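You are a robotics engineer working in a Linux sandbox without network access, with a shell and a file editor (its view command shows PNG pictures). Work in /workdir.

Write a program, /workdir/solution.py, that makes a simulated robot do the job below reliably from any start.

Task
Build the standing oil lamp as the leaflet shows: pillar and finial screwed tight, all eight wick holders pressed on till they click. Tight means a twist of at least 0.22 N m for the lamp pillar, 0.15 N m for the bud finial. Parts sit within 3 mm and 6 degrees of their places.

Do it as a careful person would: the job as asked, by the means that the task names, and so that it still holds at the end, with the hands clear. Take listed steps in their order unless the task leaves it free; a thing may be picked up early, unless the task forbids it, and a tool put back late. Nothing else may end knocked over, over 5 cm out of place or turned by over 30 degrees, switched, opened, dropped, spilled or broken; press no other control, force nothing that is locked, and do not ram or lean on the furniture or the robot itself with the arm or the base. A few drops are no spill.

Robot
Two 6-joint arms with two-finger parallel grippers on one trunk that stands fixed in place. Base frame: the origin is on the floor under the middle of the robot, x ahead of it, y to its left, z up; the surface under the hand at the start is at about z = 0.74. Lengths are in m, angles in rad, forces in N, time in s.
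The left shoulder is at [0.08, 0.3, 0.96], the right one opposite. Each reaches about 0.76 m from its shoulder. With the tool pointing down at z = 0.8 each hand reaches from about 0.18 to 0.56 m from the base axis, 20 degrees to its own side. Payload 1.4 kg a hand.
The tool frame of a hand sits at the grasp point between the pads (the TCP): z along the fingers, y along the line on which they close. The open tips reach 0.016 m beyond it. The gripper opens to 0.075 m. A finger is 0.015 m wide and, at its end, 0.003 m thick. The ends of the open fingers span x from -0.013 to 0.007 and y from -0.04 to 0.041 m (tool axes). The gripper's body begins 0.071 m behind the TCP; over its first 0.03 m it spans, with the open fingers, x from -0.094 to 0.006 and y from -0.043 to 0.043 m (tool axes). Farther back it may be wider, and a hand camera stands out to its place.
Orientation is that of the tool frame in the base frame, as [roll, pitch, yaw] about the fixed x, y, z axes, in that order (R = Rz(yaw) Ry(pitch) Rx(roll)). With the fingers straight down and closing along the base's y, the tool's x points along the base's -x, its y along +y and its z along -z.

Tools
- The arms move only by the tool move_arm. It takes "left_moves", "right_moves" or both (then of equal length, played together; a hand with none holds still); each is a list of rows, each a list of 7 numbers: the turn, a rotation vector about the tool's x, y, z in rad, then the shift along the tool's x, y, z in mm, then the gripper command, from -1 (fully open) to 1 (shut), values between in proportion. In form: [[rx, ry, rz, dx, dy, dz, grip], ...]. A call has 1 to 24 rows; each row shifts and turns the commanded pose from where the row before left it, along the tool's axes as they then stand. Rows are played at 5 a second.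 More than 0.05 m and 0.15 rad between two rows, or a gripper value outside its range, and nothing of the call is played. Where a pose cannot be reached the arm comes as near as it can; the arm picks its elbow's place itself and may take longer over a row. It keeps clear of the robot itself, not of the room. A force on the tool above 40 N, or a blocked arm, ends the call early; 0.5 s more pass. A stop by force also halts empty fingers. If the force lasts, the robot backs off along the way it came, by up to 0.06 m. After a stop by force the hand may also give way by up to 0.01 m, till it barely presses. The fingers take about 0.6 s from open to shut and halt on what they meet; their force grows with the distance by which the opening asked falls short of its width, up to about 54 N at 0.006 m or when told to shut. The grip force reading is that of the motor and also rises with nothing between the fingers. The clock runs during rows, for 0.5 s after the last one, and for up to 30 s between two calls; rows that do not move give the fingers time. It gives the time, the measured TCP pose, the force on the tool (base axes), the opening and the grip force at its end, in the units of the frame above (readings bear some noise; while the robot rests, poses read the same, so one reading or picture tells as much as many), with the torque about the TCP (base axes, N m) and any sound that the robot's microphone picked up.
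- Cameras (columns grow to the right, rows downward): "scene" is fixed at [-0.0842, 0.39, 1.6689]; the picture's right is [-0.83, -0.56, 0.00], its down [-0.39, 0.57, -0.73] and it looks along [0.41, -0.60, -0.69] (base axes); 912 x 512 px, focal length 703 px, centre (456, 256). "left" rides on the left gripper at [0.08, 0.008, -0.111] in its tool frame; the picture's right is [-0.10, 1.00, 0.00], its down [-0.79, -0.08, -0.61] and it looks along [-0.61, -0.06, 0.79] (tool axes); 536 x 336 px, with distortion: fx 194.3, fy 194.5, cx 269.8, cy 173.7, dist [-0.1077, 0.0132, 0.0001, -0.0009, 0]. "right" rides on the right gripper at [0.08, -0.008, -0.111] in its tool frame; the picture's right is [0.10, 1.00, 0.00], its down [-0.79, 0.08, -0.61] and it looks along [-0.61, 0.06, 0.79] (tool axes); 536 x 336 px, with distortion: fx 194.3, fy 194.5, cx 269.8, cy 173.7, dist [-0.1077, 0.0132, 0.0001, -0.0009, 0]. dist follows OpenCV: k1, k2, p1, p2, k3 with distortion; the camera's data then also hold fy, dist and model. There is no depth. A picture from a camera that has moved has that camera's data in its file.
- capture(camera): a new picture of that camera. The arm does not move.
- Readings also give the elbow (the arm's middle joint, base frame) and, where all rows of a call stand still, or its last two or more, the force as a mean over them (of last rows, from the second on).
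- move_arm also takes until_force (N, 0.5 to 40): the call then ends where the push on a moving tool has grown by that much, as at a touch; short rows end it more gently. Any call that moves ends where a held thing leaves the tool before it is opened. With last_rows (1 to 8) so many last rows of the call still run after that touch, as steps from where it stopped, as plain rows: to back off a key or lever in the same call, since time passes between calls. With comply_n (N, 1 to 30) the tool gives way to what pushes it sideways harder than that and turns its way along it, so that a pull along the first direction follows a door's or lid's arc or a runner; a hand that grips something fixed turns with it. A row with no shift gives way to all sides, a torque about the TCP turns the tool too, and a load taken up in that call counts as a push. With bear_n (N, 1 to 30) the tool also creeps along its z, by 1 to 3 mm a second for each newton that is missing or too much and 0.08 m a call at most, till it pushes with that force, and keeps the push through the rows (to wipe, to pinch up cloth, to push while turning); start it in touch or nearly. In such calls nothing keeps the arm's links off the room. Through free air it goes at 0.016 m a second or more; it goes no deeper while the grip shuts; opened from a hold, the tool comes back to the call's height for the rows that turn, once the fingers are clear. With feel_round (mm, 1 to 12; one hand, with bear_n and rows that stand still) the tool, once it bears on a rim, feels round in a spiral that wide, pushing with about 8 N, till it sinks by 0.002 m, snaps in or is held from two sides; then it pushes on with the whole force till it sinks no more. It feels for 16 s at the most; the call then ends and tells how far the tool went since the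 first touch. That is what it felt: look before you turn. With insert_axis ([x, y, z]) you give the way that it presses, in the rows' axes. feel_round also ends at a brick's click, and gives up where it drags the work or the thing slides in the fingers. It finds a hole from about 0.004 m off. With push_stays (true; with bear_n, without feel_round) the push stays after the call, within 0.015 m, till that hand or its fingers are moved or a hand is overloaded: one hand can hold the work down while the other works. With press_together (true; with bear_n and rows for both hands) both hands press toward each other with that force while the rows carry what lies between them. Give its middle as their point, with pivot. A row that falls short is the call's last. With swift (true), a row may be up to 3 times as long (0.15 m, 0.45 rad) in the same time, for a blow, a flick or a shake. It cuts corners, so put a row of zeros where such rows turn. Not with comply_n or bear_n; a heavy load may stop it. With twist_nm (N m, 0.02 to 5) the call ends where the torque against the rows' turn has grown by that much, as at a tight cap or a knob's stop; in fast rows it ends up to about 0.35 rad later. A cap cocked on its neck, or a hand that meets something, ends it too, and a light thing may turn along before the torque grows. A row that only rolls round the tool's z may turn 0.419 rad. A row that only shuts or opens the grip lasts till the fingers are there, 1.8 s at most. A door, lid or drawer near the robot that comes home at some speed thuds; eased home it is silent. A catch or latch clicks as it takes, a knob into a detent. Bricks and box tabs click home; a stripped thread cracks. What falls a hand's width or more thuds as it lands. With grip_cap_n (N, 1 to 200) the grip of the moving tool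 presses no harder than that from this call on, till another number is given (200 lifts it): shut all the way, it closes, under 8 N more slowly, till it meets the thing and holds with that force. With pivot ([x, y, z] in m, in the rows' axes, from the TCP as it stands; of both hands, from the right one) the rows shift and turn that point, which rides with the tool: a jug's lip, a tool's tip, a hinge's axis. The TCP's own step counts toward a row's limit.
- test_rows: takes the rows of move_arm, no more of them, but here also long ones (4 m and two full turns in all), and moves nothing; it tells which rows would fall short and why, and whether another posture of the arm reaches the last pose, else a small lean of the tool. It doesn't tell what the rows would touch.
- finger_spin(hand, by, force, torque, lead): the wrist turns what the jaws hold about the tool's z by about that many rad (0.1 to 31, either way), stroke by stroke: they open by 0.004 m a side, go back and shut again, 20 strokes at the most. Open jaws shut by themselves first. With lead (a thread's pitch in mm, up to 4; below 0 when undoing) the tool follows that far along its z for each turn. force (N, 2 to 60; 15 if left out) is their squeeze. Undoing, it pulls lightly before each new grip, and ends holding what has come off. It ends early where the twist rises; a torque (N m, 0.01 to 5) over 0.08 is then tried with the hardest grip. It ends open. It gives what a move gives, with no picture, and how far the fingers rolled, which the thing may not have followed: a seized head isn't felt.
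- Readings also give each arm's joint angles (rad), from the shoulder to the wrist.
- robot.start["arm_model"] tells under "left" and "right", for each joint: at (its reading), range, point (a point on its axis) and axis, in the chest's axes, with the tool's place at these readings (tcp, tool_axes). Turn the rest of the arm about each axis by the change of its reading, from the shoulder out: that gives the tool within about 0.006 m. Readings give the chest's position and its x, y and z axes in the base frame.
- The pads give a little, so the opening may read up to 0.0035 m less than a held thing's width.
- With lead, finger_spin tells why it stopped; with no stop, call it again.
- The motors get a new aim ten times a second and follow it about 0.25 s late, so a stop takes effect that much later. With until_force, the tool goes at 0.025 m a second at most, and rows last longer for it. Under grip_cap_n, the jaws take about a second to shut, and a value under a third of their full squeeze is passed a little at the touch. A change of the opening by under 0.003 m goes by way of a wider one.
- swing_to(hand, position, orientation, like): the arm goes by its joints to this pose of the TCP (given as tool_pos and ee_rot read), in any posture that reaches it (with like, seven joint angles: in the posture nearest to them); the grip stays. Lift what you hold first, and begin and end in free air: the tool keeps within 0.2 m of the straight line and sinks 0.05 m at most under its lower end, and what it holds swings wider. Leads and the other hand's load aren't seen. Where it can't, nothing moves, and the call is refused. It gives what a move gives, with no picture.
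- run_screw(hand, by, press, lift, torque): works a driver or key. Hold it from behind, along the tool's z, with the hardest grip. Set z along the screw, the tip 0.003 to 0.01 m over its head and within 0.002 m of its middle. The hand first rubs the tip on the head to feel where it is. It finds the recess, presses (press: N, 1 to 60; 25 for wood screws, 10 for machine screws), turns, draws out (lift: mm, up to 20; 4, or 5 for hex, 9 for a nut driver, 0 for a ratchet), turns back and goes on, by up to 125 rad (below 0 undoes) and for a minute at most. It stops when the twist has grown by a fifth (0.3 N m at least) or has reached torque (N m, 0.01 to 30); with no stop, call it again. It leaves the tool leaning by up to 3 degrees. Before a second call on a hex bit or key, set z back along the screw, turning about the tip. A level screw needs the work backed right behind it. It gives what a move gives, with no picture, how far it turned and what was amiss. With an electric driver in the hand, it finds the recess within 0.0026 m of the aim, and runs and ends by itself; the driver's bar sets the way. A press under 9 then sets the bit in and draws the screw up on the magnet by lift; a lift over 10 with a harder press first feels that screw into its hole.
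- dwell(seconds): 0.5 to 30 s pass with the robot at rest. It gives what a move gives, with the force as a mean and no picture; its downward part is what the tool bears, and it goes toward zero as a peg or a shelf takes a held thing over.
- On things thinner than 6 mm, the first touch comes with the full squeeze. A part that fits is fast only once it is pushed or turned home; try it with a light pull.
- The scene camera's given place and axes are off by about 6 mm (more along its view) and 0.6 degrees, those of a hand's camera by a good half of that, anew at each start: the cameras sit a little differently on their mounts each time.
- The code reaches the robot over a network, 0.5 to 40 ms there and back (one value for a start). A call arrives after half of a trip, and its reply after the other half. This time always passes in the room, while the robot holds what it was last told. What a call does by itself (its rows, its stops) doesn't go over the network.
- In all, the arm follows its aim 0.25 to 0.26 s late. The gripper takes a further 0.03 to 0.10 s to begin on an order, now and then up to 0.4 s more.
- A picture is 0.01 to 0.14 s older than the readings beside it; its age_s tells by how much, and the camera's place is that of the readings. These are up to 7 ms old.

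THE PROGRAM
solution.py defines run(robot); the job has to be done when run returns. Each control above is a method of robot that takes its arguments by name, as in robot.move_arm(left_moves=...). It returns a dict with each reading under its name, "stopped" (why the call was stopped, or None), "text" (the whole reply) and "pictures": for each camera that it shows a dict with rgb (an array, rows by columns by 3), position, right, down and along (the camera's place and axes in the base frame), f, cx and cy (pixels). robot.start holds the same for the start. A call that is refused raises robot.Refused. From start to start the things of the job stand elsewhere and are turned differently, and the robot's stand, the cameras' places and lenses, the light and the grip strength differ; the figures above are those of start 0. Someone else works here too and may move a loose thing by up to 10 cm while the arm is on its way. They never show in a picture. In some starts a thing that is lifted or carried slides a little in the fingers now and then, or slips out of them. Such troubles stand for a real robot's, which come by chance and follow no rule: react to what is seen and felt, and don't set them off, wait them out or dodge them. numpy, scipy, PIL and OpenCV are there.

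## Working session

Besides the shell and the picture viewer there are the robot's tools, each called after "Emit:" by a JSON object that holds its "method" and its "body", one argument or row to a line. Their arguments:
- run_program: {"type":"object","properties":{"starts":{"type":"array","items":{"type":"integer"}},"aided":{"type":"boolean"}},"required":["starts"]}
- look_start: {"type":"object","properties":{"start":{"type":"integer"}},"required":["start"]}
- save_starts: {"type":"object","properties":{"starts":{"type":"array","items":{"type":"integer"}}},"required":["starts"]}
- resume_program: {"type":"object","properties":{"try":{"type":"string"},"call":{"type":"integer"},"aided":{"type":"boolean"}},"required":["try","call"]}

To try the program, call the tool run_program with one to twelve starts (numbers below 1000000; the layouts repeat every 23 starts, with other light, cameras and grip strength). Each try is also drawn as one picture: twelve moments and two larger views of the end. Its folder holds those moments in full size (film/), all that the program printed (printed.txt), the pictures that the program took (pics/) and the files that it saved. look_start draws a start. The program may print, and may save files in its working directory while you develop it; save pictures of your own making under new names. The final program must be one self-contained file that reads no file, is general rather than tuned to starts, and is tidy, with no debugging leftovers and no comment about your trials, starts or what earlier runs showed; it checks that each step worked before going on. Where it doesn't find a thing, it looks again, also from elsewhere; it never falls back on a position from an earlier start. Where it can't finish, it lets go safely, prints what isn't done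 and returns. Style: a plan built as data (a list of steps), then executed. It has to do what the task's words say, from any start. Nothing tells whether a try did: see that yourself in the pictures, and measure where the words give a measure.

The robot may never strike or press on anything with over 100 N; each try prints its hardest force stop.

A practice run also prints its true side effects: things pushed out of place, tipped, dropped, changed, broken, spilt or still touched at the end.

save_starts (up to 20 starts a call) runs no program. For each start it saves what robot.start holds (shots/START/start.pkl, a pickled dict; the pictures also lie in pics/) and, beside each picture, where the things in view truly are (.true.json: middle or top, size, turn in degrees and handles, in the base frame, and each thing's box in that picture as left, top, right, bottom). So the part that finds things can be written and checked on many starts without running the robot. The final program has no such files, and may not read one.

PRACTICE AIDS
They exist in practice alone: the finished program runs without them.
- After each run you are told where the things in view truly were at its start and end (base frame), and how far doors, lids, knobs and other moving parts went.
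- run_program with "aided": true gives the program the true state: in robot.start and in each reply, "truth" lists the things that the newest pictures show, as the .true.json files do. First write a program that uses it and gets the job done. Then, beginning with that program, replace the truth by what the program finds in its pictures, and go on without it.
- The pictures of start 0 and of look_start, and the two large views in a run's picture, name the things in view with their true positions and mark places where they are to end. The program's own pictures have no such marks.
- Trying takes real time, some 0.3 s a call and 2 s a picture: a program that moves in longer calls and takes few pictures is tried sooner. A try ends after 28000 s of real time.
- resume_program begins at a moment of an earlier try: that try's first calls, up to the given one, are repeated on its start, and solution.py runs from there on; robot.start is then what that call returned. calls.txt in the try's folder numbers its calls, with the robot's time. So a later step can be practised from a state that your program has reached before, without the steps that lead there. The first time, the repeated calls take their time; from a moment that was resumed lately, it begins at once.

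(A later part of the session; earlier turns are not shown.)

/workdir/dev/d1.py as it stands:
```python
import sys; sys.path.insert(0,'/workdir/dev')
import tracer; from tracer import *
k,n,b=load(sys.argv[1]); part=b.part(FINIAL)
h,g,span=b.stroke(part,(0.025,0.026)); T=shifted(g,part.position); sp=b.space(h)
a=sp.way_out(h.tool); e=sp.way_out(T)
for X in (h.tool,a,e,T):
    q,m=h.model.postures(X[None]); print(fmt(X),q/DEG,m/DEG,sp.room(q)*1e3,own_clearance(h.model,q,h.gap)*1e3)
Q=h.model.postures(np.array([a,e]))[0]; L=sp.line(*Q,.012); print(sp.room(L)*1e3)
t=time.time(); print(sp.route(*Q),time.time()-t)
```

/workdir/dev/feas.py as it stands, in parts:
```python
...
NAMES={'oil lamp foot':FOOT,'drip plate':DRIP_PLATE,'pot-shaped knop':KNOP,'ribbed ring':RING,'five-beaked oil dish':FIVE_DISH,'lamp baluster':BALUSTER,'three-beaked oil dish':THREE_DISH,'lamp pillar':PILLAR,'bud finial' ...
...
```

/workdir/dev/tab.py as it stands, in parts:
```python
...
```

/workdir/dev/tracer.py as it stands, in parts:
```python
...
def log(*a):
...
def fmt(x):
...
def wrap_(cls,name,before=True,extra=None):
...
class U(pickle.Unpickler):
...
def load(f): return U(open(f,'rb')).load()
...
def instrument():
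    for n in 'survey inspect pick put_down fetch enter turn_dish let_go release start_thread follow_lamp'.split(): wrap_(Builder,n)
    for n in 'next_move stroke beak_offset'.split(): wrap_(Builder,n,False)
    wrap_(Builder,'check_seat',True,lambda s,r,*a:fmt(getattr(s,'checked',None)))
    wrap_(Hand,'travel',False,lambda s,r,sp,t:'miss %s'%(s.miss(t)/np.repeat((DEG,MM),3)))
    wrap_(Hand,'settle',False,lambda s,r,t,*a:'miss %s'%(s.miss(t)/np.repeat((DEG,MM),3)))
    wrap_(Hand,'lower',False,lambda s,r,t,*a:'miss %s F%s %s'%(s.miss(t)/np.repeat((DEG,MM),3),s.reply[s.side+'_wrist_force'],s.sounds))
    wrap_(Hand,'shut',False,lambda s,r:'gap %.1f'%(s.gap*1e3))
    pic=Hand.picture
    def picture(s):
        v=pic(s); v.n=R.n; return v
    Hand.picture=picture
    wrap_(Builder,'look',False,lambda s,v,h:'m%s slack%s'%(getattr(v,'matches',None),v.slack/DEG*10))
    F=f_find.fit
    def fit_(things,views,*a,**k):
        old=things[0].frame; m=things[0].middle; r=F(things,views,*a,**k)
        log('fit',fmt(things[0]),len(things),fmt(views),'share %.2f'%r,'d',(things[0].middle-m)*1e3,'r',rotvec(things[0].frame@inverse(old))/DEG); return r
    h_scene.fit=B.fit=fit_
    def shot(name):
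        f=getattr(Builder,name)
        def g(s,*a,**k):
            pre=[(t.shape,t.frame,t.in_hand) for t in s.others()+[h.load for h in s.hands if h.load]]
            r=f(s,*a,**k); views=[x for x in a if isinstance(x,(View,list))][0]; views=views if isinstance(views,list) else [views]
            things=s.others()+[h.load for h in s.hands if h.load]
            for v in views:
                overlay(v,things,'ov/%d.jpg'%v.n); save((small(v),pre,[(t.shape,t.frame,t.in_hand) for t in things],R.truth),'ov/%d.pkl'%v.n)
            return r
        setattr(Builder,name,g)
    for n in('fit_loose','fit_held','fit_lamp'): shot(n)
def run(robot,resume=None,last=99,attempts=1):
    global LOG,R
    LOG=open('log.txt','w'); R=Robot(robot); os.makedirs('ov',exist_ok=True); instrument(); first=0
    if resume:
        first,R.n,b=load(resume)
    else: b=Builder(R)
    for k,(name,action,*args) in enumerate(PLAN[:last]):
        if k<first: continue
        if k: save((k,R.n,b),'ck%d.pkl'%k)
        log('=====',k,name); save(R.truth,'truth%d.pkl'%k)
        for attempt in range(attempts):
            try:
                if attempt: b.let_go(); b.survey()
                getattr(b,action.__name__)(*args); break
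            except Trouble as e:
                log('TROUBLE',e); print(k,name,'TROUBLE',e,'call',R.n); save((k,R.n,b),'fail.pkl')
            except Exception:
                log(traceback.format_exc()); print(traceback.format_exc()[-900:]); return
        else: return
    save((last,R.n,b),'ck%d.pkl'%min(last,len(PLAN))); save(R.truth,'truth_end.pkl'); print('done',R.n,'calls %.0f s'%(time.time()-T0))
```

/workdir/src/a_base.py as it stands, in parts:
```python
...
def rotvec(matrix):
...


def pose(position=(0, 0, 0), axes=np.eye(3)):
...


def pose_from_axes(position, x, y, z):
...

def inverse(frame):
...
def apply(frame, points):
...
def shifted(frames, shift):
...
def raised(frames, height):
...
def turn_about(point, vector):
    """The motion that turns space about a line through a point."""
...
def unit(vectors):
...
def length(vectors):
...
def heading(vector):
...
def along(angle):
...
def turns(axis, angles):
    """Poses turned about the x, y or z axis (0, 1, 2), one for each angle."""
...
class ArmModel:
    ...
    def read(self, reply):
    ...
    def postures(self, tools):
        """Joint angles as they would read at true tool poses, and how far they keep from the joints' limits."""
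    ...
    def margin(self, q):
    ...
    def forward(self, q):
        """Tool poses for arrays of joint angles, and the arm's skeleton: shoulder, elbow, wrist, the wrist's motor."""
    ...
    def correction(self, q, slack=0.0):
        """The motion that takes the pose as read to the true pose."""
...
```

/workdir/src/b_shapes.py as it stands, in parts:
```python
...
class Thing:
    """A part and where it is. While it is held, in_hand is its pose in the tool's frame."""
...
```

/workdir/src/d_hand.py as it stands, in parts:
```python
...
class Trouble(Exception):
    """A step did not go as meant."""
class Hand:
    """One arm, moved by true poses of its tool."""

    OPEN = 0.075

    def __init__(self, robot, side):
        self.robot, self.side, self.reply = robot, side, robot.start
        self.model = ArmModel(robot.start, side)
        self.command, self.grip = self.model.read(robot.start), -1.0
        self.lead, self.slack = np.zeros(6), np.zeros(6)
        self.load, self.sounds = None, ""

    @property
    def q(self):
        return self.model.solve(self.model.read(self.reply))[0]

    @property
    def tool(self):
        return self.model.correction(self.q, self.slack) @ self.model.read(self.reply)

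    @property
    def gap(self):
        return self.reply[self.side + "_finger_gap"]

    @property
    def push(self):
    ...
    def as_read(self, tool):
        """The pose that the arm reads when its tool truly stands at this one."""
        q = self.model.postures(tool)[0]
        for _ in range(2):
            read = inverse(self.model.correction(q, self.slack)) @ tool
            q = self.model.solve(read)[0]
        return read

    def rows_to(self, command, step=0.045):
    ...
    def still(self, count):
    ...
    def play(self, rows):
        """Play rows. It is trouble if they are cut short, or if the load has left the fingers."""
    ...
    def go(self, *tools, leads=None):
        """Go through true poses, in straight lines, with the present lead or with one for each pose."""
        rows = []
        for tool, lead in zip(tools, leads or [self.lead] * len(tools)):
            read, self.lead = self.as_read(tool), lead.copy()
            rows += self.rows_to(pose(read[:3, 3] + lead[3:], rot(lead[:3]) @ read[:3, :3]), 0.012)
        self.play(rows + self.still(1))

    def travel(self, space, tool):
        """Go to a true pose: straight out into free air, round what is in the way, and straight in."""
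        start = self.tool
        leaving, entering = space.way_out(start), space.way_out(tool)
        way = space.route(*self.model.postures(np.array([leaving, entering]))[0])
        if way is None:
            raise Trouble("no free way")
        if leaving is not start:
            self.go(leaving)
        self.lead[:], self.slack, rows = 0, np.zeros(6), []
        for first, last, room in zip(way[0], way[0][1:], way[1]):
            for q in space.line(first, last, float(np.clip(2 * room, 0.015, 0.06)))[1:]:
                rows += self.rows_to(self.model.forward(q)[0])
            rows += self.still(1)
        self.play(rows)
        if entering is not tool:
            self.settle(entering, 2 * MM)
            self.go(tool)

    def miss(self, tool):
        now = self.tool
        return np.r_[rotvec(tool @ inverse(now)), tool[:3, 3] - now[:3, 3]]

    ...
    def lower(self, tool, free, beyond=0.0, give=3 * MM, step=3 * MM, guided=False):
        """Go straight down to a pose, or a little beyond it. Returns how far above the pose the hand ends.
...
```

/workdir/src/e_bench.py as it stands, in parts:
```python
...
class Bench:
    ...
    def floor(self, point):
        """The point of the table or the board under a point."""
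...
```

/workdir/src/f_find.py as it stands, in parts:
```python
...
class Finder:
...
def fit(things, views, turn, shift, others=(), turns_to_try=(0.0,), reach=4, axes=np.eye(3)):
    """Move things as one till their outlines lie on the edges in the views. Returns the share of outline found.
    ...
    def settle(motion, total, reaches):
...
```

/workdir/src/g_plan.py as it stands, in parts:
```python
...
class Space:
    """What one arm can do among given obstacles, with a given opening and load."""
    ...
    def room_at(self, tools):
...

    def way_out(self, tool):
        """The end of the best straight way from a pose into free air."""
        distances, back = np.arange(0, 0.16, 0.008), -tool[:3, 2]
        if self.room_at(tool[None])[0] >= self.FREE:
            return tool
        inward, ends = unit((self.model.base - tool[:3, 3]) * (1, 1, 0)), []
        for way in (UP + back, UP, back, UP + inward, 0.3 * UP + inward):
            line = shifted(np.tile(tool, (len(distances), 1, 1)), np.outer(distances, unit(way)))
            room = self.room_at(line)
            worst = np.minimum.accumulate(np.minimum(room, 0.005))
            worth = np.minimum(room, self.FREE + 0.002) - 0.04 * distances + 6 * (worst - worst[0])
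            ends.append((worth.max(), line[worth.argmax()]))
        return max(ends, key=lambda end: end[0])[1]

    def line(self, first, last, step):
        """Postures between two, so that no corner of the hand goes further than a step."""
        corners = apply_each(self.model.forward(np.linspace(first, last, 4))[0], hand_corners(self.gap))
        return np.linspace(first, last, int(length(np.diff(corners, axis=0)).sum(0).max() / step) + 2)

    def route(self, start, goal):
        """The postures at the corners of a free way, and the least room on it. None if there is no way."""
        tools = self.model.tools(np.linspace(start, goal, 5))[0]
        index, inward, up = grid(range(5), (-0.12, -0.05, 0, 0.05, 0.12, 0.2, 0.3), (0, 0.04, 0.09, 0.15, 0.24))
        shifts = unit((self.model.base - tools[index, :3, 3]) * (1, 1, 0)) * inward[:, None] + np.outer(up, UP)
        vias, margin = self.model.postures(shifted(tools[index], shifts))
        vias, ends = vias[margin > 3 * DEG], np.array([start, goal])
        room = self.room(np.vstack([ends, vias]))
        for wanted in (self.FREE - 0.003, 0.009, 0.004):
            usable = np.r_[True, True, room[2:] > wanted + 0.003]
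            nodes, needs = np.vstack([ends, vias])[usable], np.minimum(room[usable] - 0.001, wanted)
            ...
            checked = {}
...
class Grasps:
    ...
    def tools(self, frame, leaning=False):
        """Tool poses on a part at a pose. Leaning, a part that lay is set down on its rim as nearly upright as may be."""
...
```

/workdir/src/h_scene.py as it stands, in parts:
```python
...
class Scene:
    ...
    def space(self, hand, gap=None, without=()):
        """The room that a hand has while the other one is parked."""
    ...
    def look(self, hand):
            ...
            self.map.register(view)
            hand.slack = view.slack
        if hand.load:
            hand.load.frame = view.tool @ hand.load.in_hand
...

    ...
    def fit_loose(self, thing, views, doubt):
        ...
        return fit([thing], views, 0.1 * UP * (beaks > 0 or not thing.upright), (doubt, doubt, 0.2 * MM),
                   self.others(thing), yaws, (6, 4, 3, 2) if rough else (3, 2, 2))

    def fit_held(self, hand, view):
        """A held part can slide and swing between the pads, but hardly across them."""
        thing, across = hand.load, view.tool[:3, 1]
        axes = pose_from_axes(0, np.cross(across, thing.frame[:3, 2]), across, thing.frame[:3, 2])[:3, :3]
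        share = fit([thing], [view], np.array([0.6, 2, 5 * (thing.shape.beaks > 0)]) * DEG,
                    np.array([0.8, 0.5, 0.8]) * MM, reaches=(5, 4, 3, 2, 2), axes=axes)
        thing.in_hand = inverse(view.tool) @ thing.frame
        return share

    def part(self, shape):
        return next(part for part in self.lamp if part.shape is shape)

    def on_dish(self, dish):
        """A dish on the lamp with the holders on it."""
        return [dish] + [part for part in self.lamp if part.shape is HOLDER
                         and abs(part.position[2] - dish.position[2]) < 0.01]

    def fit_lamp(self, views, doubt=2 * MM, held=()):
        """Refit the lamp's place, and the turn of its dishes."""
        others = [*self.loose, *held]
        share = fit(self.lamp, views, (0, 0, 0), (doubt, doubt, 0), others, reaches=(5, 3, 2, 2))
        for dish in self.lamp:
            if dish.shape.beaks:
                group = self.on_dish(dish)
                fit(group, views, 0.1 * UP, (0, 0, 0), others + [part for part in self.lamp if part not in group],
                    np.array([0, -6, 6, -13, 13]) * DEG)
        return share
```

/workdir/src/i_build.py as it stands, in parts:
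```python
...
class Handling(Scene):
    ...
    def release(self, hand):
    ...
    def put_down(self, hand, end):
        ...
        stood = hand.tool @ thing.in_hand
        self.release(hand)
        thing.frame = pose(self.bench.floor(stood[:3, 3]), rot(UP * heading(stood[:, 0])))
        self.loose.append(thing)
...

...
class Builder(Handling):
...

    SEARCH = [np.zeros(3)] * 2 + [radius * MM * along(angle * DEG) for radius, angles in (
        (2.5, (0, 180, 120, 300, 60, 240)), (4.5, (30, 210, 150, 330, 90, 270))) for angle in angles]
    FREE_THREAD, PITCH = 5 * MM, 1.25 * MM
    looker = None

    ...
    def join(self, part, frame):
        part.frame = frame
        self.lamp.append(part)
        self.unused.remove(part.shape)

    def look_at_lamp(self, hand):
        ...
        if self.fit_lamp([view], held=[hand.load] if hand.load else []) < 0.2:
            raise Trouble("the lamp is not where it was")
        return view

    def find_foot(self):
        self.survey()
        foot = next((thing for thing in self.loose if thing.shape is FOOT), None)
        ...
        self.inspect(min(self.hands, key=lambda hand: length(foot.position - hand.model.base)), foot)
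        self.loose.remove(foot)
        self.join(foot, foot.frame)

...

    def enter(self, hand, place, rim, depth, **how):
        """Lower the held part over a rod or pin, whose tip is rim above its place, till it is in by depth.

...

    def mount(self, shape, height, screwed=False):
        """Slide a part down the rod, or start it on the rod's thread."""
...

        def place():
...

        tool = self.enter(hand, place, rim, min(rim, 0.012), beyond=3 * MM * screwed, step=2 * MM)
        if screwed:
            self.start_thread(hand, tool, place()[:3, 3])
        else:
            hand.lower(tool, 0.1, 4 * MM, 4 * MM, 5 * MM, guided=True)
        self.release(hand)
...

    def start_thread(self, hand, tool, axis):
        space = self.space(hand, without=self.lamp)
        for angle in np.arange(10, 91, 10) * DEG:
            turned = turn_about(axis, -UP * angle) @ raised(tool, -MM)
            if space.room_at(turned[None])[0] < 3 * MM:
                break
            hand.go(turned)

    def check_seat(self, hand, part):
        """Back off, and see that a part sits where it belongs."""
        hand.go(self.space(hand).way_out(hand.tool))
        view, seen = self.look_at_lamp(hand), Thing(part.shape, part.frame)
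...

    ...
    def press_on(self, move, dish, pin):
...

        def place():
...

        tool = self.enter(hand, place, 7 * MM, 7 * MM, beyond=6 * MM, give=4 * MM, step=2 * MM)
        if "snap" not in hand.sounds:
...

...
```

```bash
cd /workdir; python - <<'E'
p='src/g_plan.py'; s=open(p).read()
a=s.index('    def way_out('); b=s.index('    def line(')
s=s[:a]+'''    def way_out(self, tool):
        """Poses on a way from this one into free air, in a few straight legs."""
        way, distances = [tool], np.arange(0, 0.16, 0.008)
        while len(way) < 4 and self.room_at(way[-1][None])[0] < self.FREE:
            tool, ends = way[-1], []
            back, inward = -tool[:3, 2], unit((self.model.base - tool[:3, 3]) * (1, 1, 0))
            for direction in (UP + back, UP, back, UP + inward, 0.3 * UP + inward, UP - inward):
                for swing in (0, 3, 7):
                    line = np.array([shifted(turn_about(tool[:3, 3], np.cross(UP, inward) * swing * distance) @ tool,
                                             unit(direction) * distance) for distance in distances])
                    room = self.room_at(line)
                    worst = np.minimum.accumulate(np.minimum(room, 0.005))
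                    worth = np.minimum(room, self.FREE + 0.002) - (0.04 + 0.01 * swing) * distances + 6 * (worst - worst[0])
                    ends.append((worth.max(), worth.argmax(), line[worth.argmax()]))
                    if worth.max() > self.FREE - 0.003:
                        break
            _, steps, end = max(ends, key=lambda end: end[0])
            if not steps:
                break
            way.append(end)
        return way

'''+s[b:]
s=s.replace('''        vias, margin = self.model.postures(shifted(tools[index], shifts))
        vias, ends = vias[margin > 3 * DEG], np.array([start, goal])
''','''        vias = np.clip(self.model.postures(shifted(tools[index], shifts))[0], *self.model.limits.T + [[0.07], [-0.07]])
        vias, ends = vias[self.model.margin(vias) > 3 * DEG], np.array([start, goal])
''')
open(p,'w').write(s)

p='src/d_hand.py'; s=open(p).read()
a=s.index('        start = self.tool\n'); b=s.index('    def miss(')
s=s[:a]+'''        leaving, entering = space.way_out(self.tool), space.way_out(tool)[::-1]
        way = space.route(*self.model.postures(np.array([leaving[-1], entering[0]]))[0])
        if way is None:
            raise Trouble("no free way")
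        self.go(*leaving[1:])
        self.lead, self.slack, self.offset, rows = np.zeros(6), np.zeros(6), np.eye(4), []
        for first, last, room in zip(way[0], way[0][1:], way[1]):
            for q in space.line(first, last, float(np.clip(2 * room, 0.015, 0.06)))[1:]:
                rows += self.rows_to(self.model.forward(q)[0])
            rows += self.still(1)
        self.play(rows)
        if len(entering) > 1:
            self.settle(entering[0], 2 * MM)
            self.go(*entering[1:])

'''+s[b:]
s=s.replace("self.play(rows + self.still(1))","self.play(rows and rows + self.still(1))")
s=s.replace("self.lead, self.slack = np.zeros(6), np.zeros(6)\n","self.lead, self.slack, self.offset = np.zeros(6), np.zeros(6), np.eye(4)\n")
s=s.replace("return self.model.correction(self.q, self.slack) @ self.model.read(self.reply)","return self.offset @ self.model.correction(self.q, self.slack) @ self.model.read(self.reply)")
s=s.replace("read = inverse(self.model.correction(q, self.slack)) @ tool","read = inverse(self.offset @ self.model.correction(q, self.slack)) @ tool")
s=s.replace('''    @property
    def push(self):
        """The force with which the hand bears down."""
        return self.reply.get(self.side + "_mean force", self.reply[self.side + "_wrist_force"])[2]

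''','')
s=s.replace('''    """One arm, moved by true poses of its tool."""
''','''    """One arm, moved by true poses of its tool.

    Slack and offset are what the last picture added to the arm's model; lead is how far the command runs ahead.
    """
''')
open(p,'w').write(s)

p='src/h_scene.py'; s=open(p).read()
s=s.replace("            hand.slack = view.slack\n","            hand.slack, hand.offset = view.slack, np.eye(4)\n")
s=s.replace("self.others(thing), yaws, (6, 4, 3, 2) if rough else (3, 2, 2))","self.others(thing), yaws, 6 if rough else 4)")
a=s.index('    def fit_held('); b=s.index('    def part(')
s=s[:a]+'''    def fit_held(self, hand, view):
        """A held part can slide and swing between the pads. Unless it plainly has, the picture only refines its pose."""
        thing, across = hand.load, view.tool[:3, 1]
        held = Thing(thing.shape, view.tool @ thing.in_hand)
        axes = pose_from_axes(0, np.cross(across, held.frame[:3, 2]), across, held.frame[:3, 2])[:3, :3]
        yaw = 3 * (thing.shape.beaks > 0)
        thing.frame = held.frame
        share = fit([thing], [view], np.array([0.15, 0.3, yaw]) * DEG, np.full(3, 0.2 * MM), reach=5, axes=axes)
        free = fit([held], [view], np.array([0.3, 3, yaw]) * DEG, np.array([1.5, 0.3, 1.5]) * MM, reach=8, axes=axes)
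        if free > share + 0.08:
            thing.frame = held.frame
        thing.in_hand = inverse(view.tool) @ thing.frame
        return max(share, free)

'''+s[b:]
a=s.index('    def fit_lamp(')
s=s[:a]+'''    def fit_lamp(self, views, doubt=2 * MM, held=()):
        """Refit the lamp's place and the turn of its dishes, and fit each view to the lamp in return."""
        others = [*self.loose, *held]
        share = fit(self.lamp, views, (0, 0, 0), (doubt, doubt, 0), others, reach=5)
        self.fit_dishes(views, others)
        for view in views:
            seen = [Thing(part.shape, part.frame) for part in self.lamp]
            fit(seen, [view], (0.15 * DEG, 0.15 * DEG, 0), np.full(3, 0.3 * MM), others, reach=3)
            view.offset = self.lamp[0].frame @ inverse(seen[0].frame)
        return share

    def fit_dishes(self, views, others):
        for dish in (part for part in self.lamp if part.shape.beaks):
            group, yaw = self.on_dish(dish), dish.yaw
            seen = [Thing(part.shape, part.frame) for part in group]
            fit(seen, views, 0.1 * UP, np.full(3, MM), others + [part for part in self.lamp if part not in group],
                np.arange(-15, 16, 3) * DEG)
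            for part in group:
                part.frame = turn_about(dish.position, UP * (seen[0].yaw - yaw)) @ part.frame
'''
open(p,'w').write(s)

p='src/i_build.py'; s=open(p).read()
s=s.replace('''            raise Trouble("the lamp is not where it was")
        return view
''','''            raise Trouble("the lamp is not where it was")
        hand.offset = view.offset
        view.tool, view.camera = view.offset @ view.tool, view.offset @ view.camera
        return view
''')
s=s.replace("hand.go(self.space(hand).way_out(hand.tool))","hand.go(*self.space(hand).way_out(hand.tool)[1:])")
open(p,'w').write(s)
E
cat > dev/d2.py <<'E'
import sys; sys.path.insert(0,'/workdir/dev')
from tracer import *
from f_find import *
k,n,b=load('runs/017_start0/fail.pkl')
for run,N in (('016',(80,144,203,255,588)),('017',(762,774,1038,1052,1067,1253,1268,1282))):
  for n in N:
    v,before,after,truth=load(f'runs/{run}_start0/ov/{n}.pkl'); v.rgb=np.float32(v.rgb)
    T=[Thing(s,raised(f,MM*(s is HOLDER and f[2,3]>.85))) for s,f,h in before[:-1]]; s,f,h=before[-1]; held=Thing(s,f); held.in_hand=h
    foot=[t for t in T if t.shape is FOOT][0]; b.lamp=[t for t in T if length((t.position-foot.position)[:2])<.06]; b.loose=[t for t in T if t not in b.lamp]
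    t0=time.time(); b.fit_lamp([v],held=[held]); tip=foot.position+UP*(.232 if n>300 else .114)
    H=b.hands[0]; H.load=held; m=held.middle; sh=b.fit_held(H,v)
    print(n,s.name[:5],fmt(foot),'offset at tip',(apply(v.offset,tip)-tip)*1e3,np.round(rotvec(v.offset)/DEG,2)*10,'held',(held.middle-m)*1e3,'%.2f %.1fs'%(sh,time.time()-t0))
E
OMP_NUM_THREADS=1 python dev/d2.py; sed -i 's/a=sp.way_out(h.tool); e=sp.way_out(T)/t=time.time(); A=sp.way_out(h.tool); E=sp.way_out(T); a,e=A[-1],E[-1]; print(len(A),len(E),time.time()-t)/' dev/d1.py; OMP_NUM_THREADS=1 python dev/d1.py runs/017_start0/fail.pkl
```

```text
80 drip  foot@[ 448.6 -339.4  740.4]/-0 offset at tip [ 0.   0.  -0.1] [-0.1 -0.2  0. ] held [-0. -0. -0.] 0.75 0.1s
144 knop foot@[ 448.8 -339.1  740.4]/-0 offset at tip [ 0.  -0.1 -0.2] [ 0.6 -0.2  0. ] held [ 0.   0.  -0.1] 0.78 0.1s
203 ribbe foot@[ 449.1 -338.8  740.4]/-0 offset at tip [ 0.  -0.1 -0. ] [0.6 0.1 0. ] held [ 0.  0. -0.] 0.78 0.1s
255 pilla foot@[ 448.7 -339.1  740.4]/0 offset at tip [-0.1 -0.1 -0.1] [ 0.8 -0.9  0. ] held [ 0.   0.  -0.1] 0.78 0.2s
588 five- foot@[ 449.8 -339.7  740.4]/0 offset at tip [-0.1 -0.3  0.1] [ 0.8 -0.5 -0. ] held [-0.1  0.  -0.1] 0.64 0.2s
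762 wick  foot@[ 450.2 -340.3  740.4]/0 offset at tip [-0.3  0.   0.3] [-0.4 -1.3 -0. ] held [-0. -0. -0.] 0.52 0.5s
774 wick  foot@[ 450.2 -339.9  740.4]/-0 offset at tip [-0.1 -0.2  0. ] [ 1.  -0.6  0. ] held [0. 0. 0.] 0.54 0.5s
1038 wick  foot@[ 449.4 -339.2  740.4]/0 offset at tip [-0.2 -0.1  0.5] [ 0.7 -0.9 -0. ] held [-0.  0. -0.] 0.60 0.8s
1052 wick  foot@[ 449.3 -339.5  740.4]/0 offset at tip [-0.1 -0.1  0.5] [ 0.7 -0.8 -0. ] held [ 0.  0. -0.] 0.61 0.8s
1067 wick  foot@[ 449.3 -339.4  740.4]/0 offset at tip [-0.1 -0.1  0.5] [ 0.8 -0.9 -0. ] held [ 0.  0. -0.] 0.65 0.8s
1253 finia foot@[ 449.6 -339.2  740.4]/-0 offset at tip [-0.  -0.1  0.1] [ 0.5 -0.7  0. ] held [ 0.  0. -0.] 0.65 0.9s
1268 finia foot@[ 449.7 -339.4  740.4]/-0 offset at tip [-0.  -0.1  0.1] [ 0.7 -0.6  0. ] held [ 0. -0.  0.] 0.69 0.9s
1282 finia foot@[ 449.6 -339.2  740.4]/-0 offset at tip [-0.  -0.1 -0. ] [ 0.5 -0.9  0. ] held [0.1 0.  0. ] 0.69 0.8sTraceback (most recent call last):
  File "/workdir/dev/d1.py", line 5, in <module>
    t=time.time(); A=sp.way_out(h.tool); E=sp.way_out(T); a,e=A[-1],E[-1]; print(len(A),len(E),time.time()-t)
                                ^^^^^^
  File "/workdir/src/d_hand.py", line 31, in tool
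    return self.offset @ self.model.correction(self.q, self.slack) @ self.model.read(self.reply)
           ^^^^^^^^^^^
AttributeError: 'Hand' object has no attribute 'offset'
```

```bash
cd /workdir; cat > dev/rel.py <<'E'
import sys,glob; sys.path.insert(0,'/workdir/dev')
from tracer import *
from feas import NAMES
for run in sys.argv[1:]:
  for n in sorted(int(f.split('/')[-1][:-4]) for f in glob.glob(f'runs/{run}/ov/*.pkl')):
    v,before,after,truth=load(f'runs/{run}/ov/{n}.pkl'); s,f,h=after[-1]
    if h is None or abs(inverse(v.tool)@f-h).max()>.004 or not truth: continue
    foot=[F for S,F,_ in after if S is FOOT][0][:3,3]
    if length((f[:3,3]-foot)[:2])>.06: continue
    tf=[t for t in truth if NAMES[t['name']] in(FOOT,DRIP_PLATE,KNOP,PILLAR,RING) and t['foot_top_z'][0]<.85 and length(np.array(t['centre'][:2])-foot[:2])<.04 and NAMES[t['name']] is not s]
    th=[t for t in truth if NAMES[t['name']] is s]
    if not tf or not th or s.beaks: continue
    c=np.mean([t['centre'][:2] for t in tf],0); mine=apply(f,UP*s.height/2)-foot
    t=min(th,key=lambda t:length(np.array(t['centre'])-np.r_[c,.74]-mine)); true=np.array(t['centre'])-np.r_[c,.74]
    ray=unit(f[:3,3]-v.eye); out=unit(ray*(1,1,0)); e=(mine-true)*1e3
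    print(run[:3],n,s.name[:5],'err',e,'out %.1f across %.1f'%(e@out,e@np.cross(UP,out)),'ray %.0f'%(np.arccos(-ray[2])/DEG),'bearing %.0f'%(heading(ray)/DEG),'tilt true',t['tilt'],'mine %.1f'%(np.arccos(min(1,f[2,2]))/DEG))
E
OMP_NUM_THREADS=1 python dev/rel.py 016_start0 017_start0
```

```text
016 80 drip  err [ 0.4  0.7 -0.7] out 0.5 across 0.7 ray 40 bearing 5 tilt true 1 mine 1.9
016 144 knop err [ 1.4  1.  -1.9] out 1.5 across 0.8 ray 39 bearing 5 tilt true 1 mine 1.0
016 203 ribbe err [-0.1  0.9 -1.4] out 0.5 across 0.8 ray 42 bearing 40 tilt true 1 mine 3.4
016 255 pilla err [ 1.3  1.2 -3.1] out 1.3 across 1.1 ray 37 bearing 5 tilt true 2 mine 0.8
017 655 wick  err [ 0.2  2.  -0.9] out -0.1 across 2.0 ray 44 bearing -7 tilt true 1 mine 0.2
017 709 wick  err [-1.1  1.2 -2.1] out 0.7 across 1.5 ray 49 bearing 65 tilt true 1 mine 0.7
017 762 wick  err [ 1.7  2.1 -1.1] out 1.8 across -2.1 ray 36 bearing 101 tilt true 0 mine 0.3
017 774 wick  err [ 1.8  1.5 -0.4] out 1.2 across -2.1 ray 36 bearing 101 tilt true 1 mine 1.0
017 827 wick  err [-0.7 -1.3 -0.7] out 0.4 across -1.5 ray 40 bearing -43 tilt true 2 mine 1.1
017 874 wick  err [ 0.8 -0.6 -1.4] out 0.5 across -0.9 ray 39 bearing 28 tilt true 2 mine 0.3
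017 922 balus err [ 0.6  1.1 -0.9] out 0.4 across 1.2 ray 51 bearing -8 tilt true 1 mine 1.6
017 1038 wick  err [-21.3  16.3  78. ] out -15.8 across 21.6 ray 48 bearing 16 tilt true 0 mine 0.2
017 1052 wick  err [-16.3  15.9  76. ] out -11.5 across 19.6 ray 49 bearing 15 tilt true 0 mine 0.9
017 1067 wick  err [-14.8  15.8  78.1] out -10.2 across 19.1 ray 49 bearing 15 tilt true 0 mine 1.7
017 1119 wick  err [ 1.8  1.5 -1.9] out 2.1 across -1.0 ray 60 bearing 64 tilt true 0 mine 0.8
017 1168 wick  err [-0.4  0.4 -1.4] out -0.6 across 0.0 ray 54 bearing -45 tilt true 1 mine 0.3
017 1253 finia err [ 2.6  1.1 -2.8] out 2.8 across 0.4 ray 54 bearing 16 tilt true 3 mine 0.6
017 1268 finia err [ 3.5  0.8 -2.6] out 3.6 across -0.2 ray 54 bearing 15 tilt true 3 mine 1.4
017 1282 finia err [ 3.1  1.7 -2.9] out 3.5 across 0.8 ray 54 bearing 15 tilt true 3 mine 1.2
```

```bash
cd /workdir; python - <<'E'
p='src/i_build.py'; s=open(p).read()
a=s.index('    def enter('); b=s.index('    def mount(')
s=s[:a]+'''    def entries(self, hand, place, rim, depth):
        """Lower the held part over a rod or pin whose tip is rim above the part's place, again and again.

        Each time that it goes in by about depth, the tool's pose for the place is given out. place is a function,
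        since the place may shift with each look at the lamp.
        """
        self.travel(hand, raised(place() @ inverse(hand.load.in_hand), rim + 0.014))
        tip = rim - 1.2 * MM
        for k, offset in enumerate(self.SEARCH):
            if k < 2 or k % 2 == 0:
                view = self.look_at_lamp(hand)
                axes = turns(2, heading(hand.load.position - view.eye))[:3, :3] * MM
            tool = shifted(place() @ inverse(hand.load.in_hand), axes @ offset)
            hand.settle(raised(tool, rim + 0.01))
            height = rim - depth + hand.lower(raised(tool, rim - depth), depth + 3 * MM, 4 * MM, 3 * MM, 2 * MM)
            tip, pressing = max(tip, height), raised(tool, height - 3.5 * MM)
            for rub in self.RUBS if height > tip - 0.8 * depth else ():
                if "snap" not in hand.sounds and hand.tool[2, 3] - tool[2, 3] > height - 2.3 * MM:
                    hand.go(shifted(pressing, axes @ rub))
            if height > tip - 0.8 * depth and "snap" not in hand.sounds:
                height = rim - depth + hand.lower(raised(tool, rim - depth), 0.1, 4 * MM, 3 * MM, 2 * MM, guided=True)
            if height < tip - 0.55 * depth or "snap" in hand.sounds:
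                yield tool
            hand.go(raised(tool, rim + 0.014))
        raise Trouble(f"the {hand.load.shape.name} does not go on")

'''+s[b:]
s=s.replace('''    SEARCH = [np.zeros(3)] * 2 + [radius * MM * along(angle * DEG) for radius, angles in (
        (2.5, (0, 180, 120, 300, 60, 240)), (4.5, (30, 210, 150, 330, 90, 270))) for angle in angles]
''','''    # in mm, away from the camera and across its view
    SEARCH = np.array([(0, 0, 0), (0, 0, 0), (3, 0, 0), (-3, 0, 0), (0, 2.5, 0), (0, -2.5, 0), (6, 0, 0), (-6, 0, 0),
                       (4, 3, 0), (-4, -3, 0), (4, -3, 0), (-4, 3, 0), (0, 0, 0)])
    RUBS = np.array([(3.5, 0, 0), (-3.5, 0, 0), (0, 3, 0), (0, -3, 0)])
''')
s=s.replace('''        tool = self.enter(hand, place, rim, min(rim, 0.012), beyond=3 * MM * screwed, step=2 * MM)
''','''        tool = next(self.entries(hand, place, rim, 4 * MM if screwed else 0.01))
''')
s=s.replace("hand.lower(tool, 0.1, 4 * MM, 4 * MM, 5 * MM, guided=True)","hand.lower(tool, 0.1, 4 * MM, 4 * MM, 6 * MM, guided=True)")
a=s.index("        tool = self.enter(hand, place, 7 * MM"); b=s.index("        self.release(hand)\n        self.join(holder")
s=s[:a]+'''        for tool in self.entries(hand, place, 6 * MM, 4 * MM):
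            if "snap" not in hand.sounds:
                hand.lower(tool, 0.01, 0.012, 8 * MM, 2 * MM, guided=True)
            if "snap" in hand.sounds:
                break
'''+s[b:]
s=s.replace('''        space = self.space(hand, without=self.lamp)
        for angle in np.arange(10, 91, 10) * DEG:
            turned = turn_about(axis, -UP * angle) @ raised(tool, -MM)
            if space.room_at(turned[None])[0] < 3 * MM:
                break
            hand.go(turned)
''','''        arc = np.array([turn_about(axis, -UP * angle) @ raised(tool, -3 * MM) for angle in np.arange(1, 13) * 7.5 * DEG])
        free = Space(hand.model, self.space(hand).points, hand.gap).room_at(arc) > 2 * MM
        hand.go(*arc[:np.cumprod(free).sum()])
''')
s=s.replace("        part.frame = frame\n        self.lamp.append(part)","        part.frame, part.in_hand = frame, None\n        self.lamp.append(part)")
s=s.replace('''        self.loose.remove(foot)
        self.join(foot, foot.frame)''','''        self.loose.remove(foot)
        self.join(foot, pose(self.bench.floor(foot.position)))''')
open(p,'w').write(s)
p='dev/tracer.py'; s=open(p).read()
s=s.replace("fetch enter turn_dish","fetch turn_dish")
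s=s.replace("        first,R.n,b=load(resume)\n","        first,R.n,b=load(resume)\n        for h in b.hands: h.__dict__.setdefault('offset',np.eye(4))\n")
s=s.replace("for n in('fit_loose','fit_held','fit_lamp'): shot(n)","for n in('fit_loose','fit_held','fit_lamp'): shot(n)\n    wrap_(Builder,'look_at_lamp',False,lambda s,v,h:'off %s'%((apply(v.offset,s.lamp[-1].middle)-s.lamp[-1].middle)*1e3))")
s=s.replace("        log('fit',fmt(things[0])","        if len(things)==1 or things[0].shape.beaks or a[0][0]==0: log('fit',fmt(things[0])")
open(p,'w').write(s)
E
sed -i 's/^k,n,b=load(sys.argv\[1\]);/k,n,b=load(sys.argv[1]); [setattr(h,"offset",np.eye(4)) for h in b.hands];/' dev/d1.py; OMP_NUM_THREADS=1 python dev/d1.py runs/017_start0/fail.pkl; cat > solution.py <<'E'
import sys
sys.path.insert(0,'/workdir/dev')
import tracer
def run(robot):
    tracer.run(robot,attempts=3)
E
python -m pyflakes src/i_build.py 2>/dev/null | grep -v "may be undefined" | head
```

```text
2 2 0.3168513774871826
T[ 454.4 -338.7 1019.3]/t28 [[ -2.2  26.2  64.   86.2 117.   79.4]] [1.8] [2.7] [166.1]
T[ 452.1 -329.4 1058.1]/t31 [[ -0.4  21.   63.2  86.1 118.   81.1]] [1.9] [24.8] [166.]
T[ 431.6 -371.3 1036.1]/t40 [[-23.4  20.9  70.4  85.8  51.  -75.3]] [2.2] [27.8] [166.7]
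T[ 447.1 -344.6  999.3]/t40 [[-18.7  19.7  80.6  73.   51.7 -69.3]] [15.] [3.6] [157.2]
[24.8 25.5 26.1 25.3 23.  20.8 20.1 18.7 17.6 18.5 18.9 19.8 21.8 22.5 24.6 26.  26.9 28.3 29.8 30.7 31.7 32.4 33.1 33.4 33.8 33.  32.1 30.8 29.7 28.5 27.4 26.8 26.  25.1 25.4 24.6 25.6 26.7 27.8]
(array([[-0. ,  0.4,  1.1,  1.5,  2.1,  1.4],
       [-0.4,  0.4,  1.2,  1.5,  0.9, -1.3]]), [np.float64(0.017583733424544334)]) 0.05172276496887207
```

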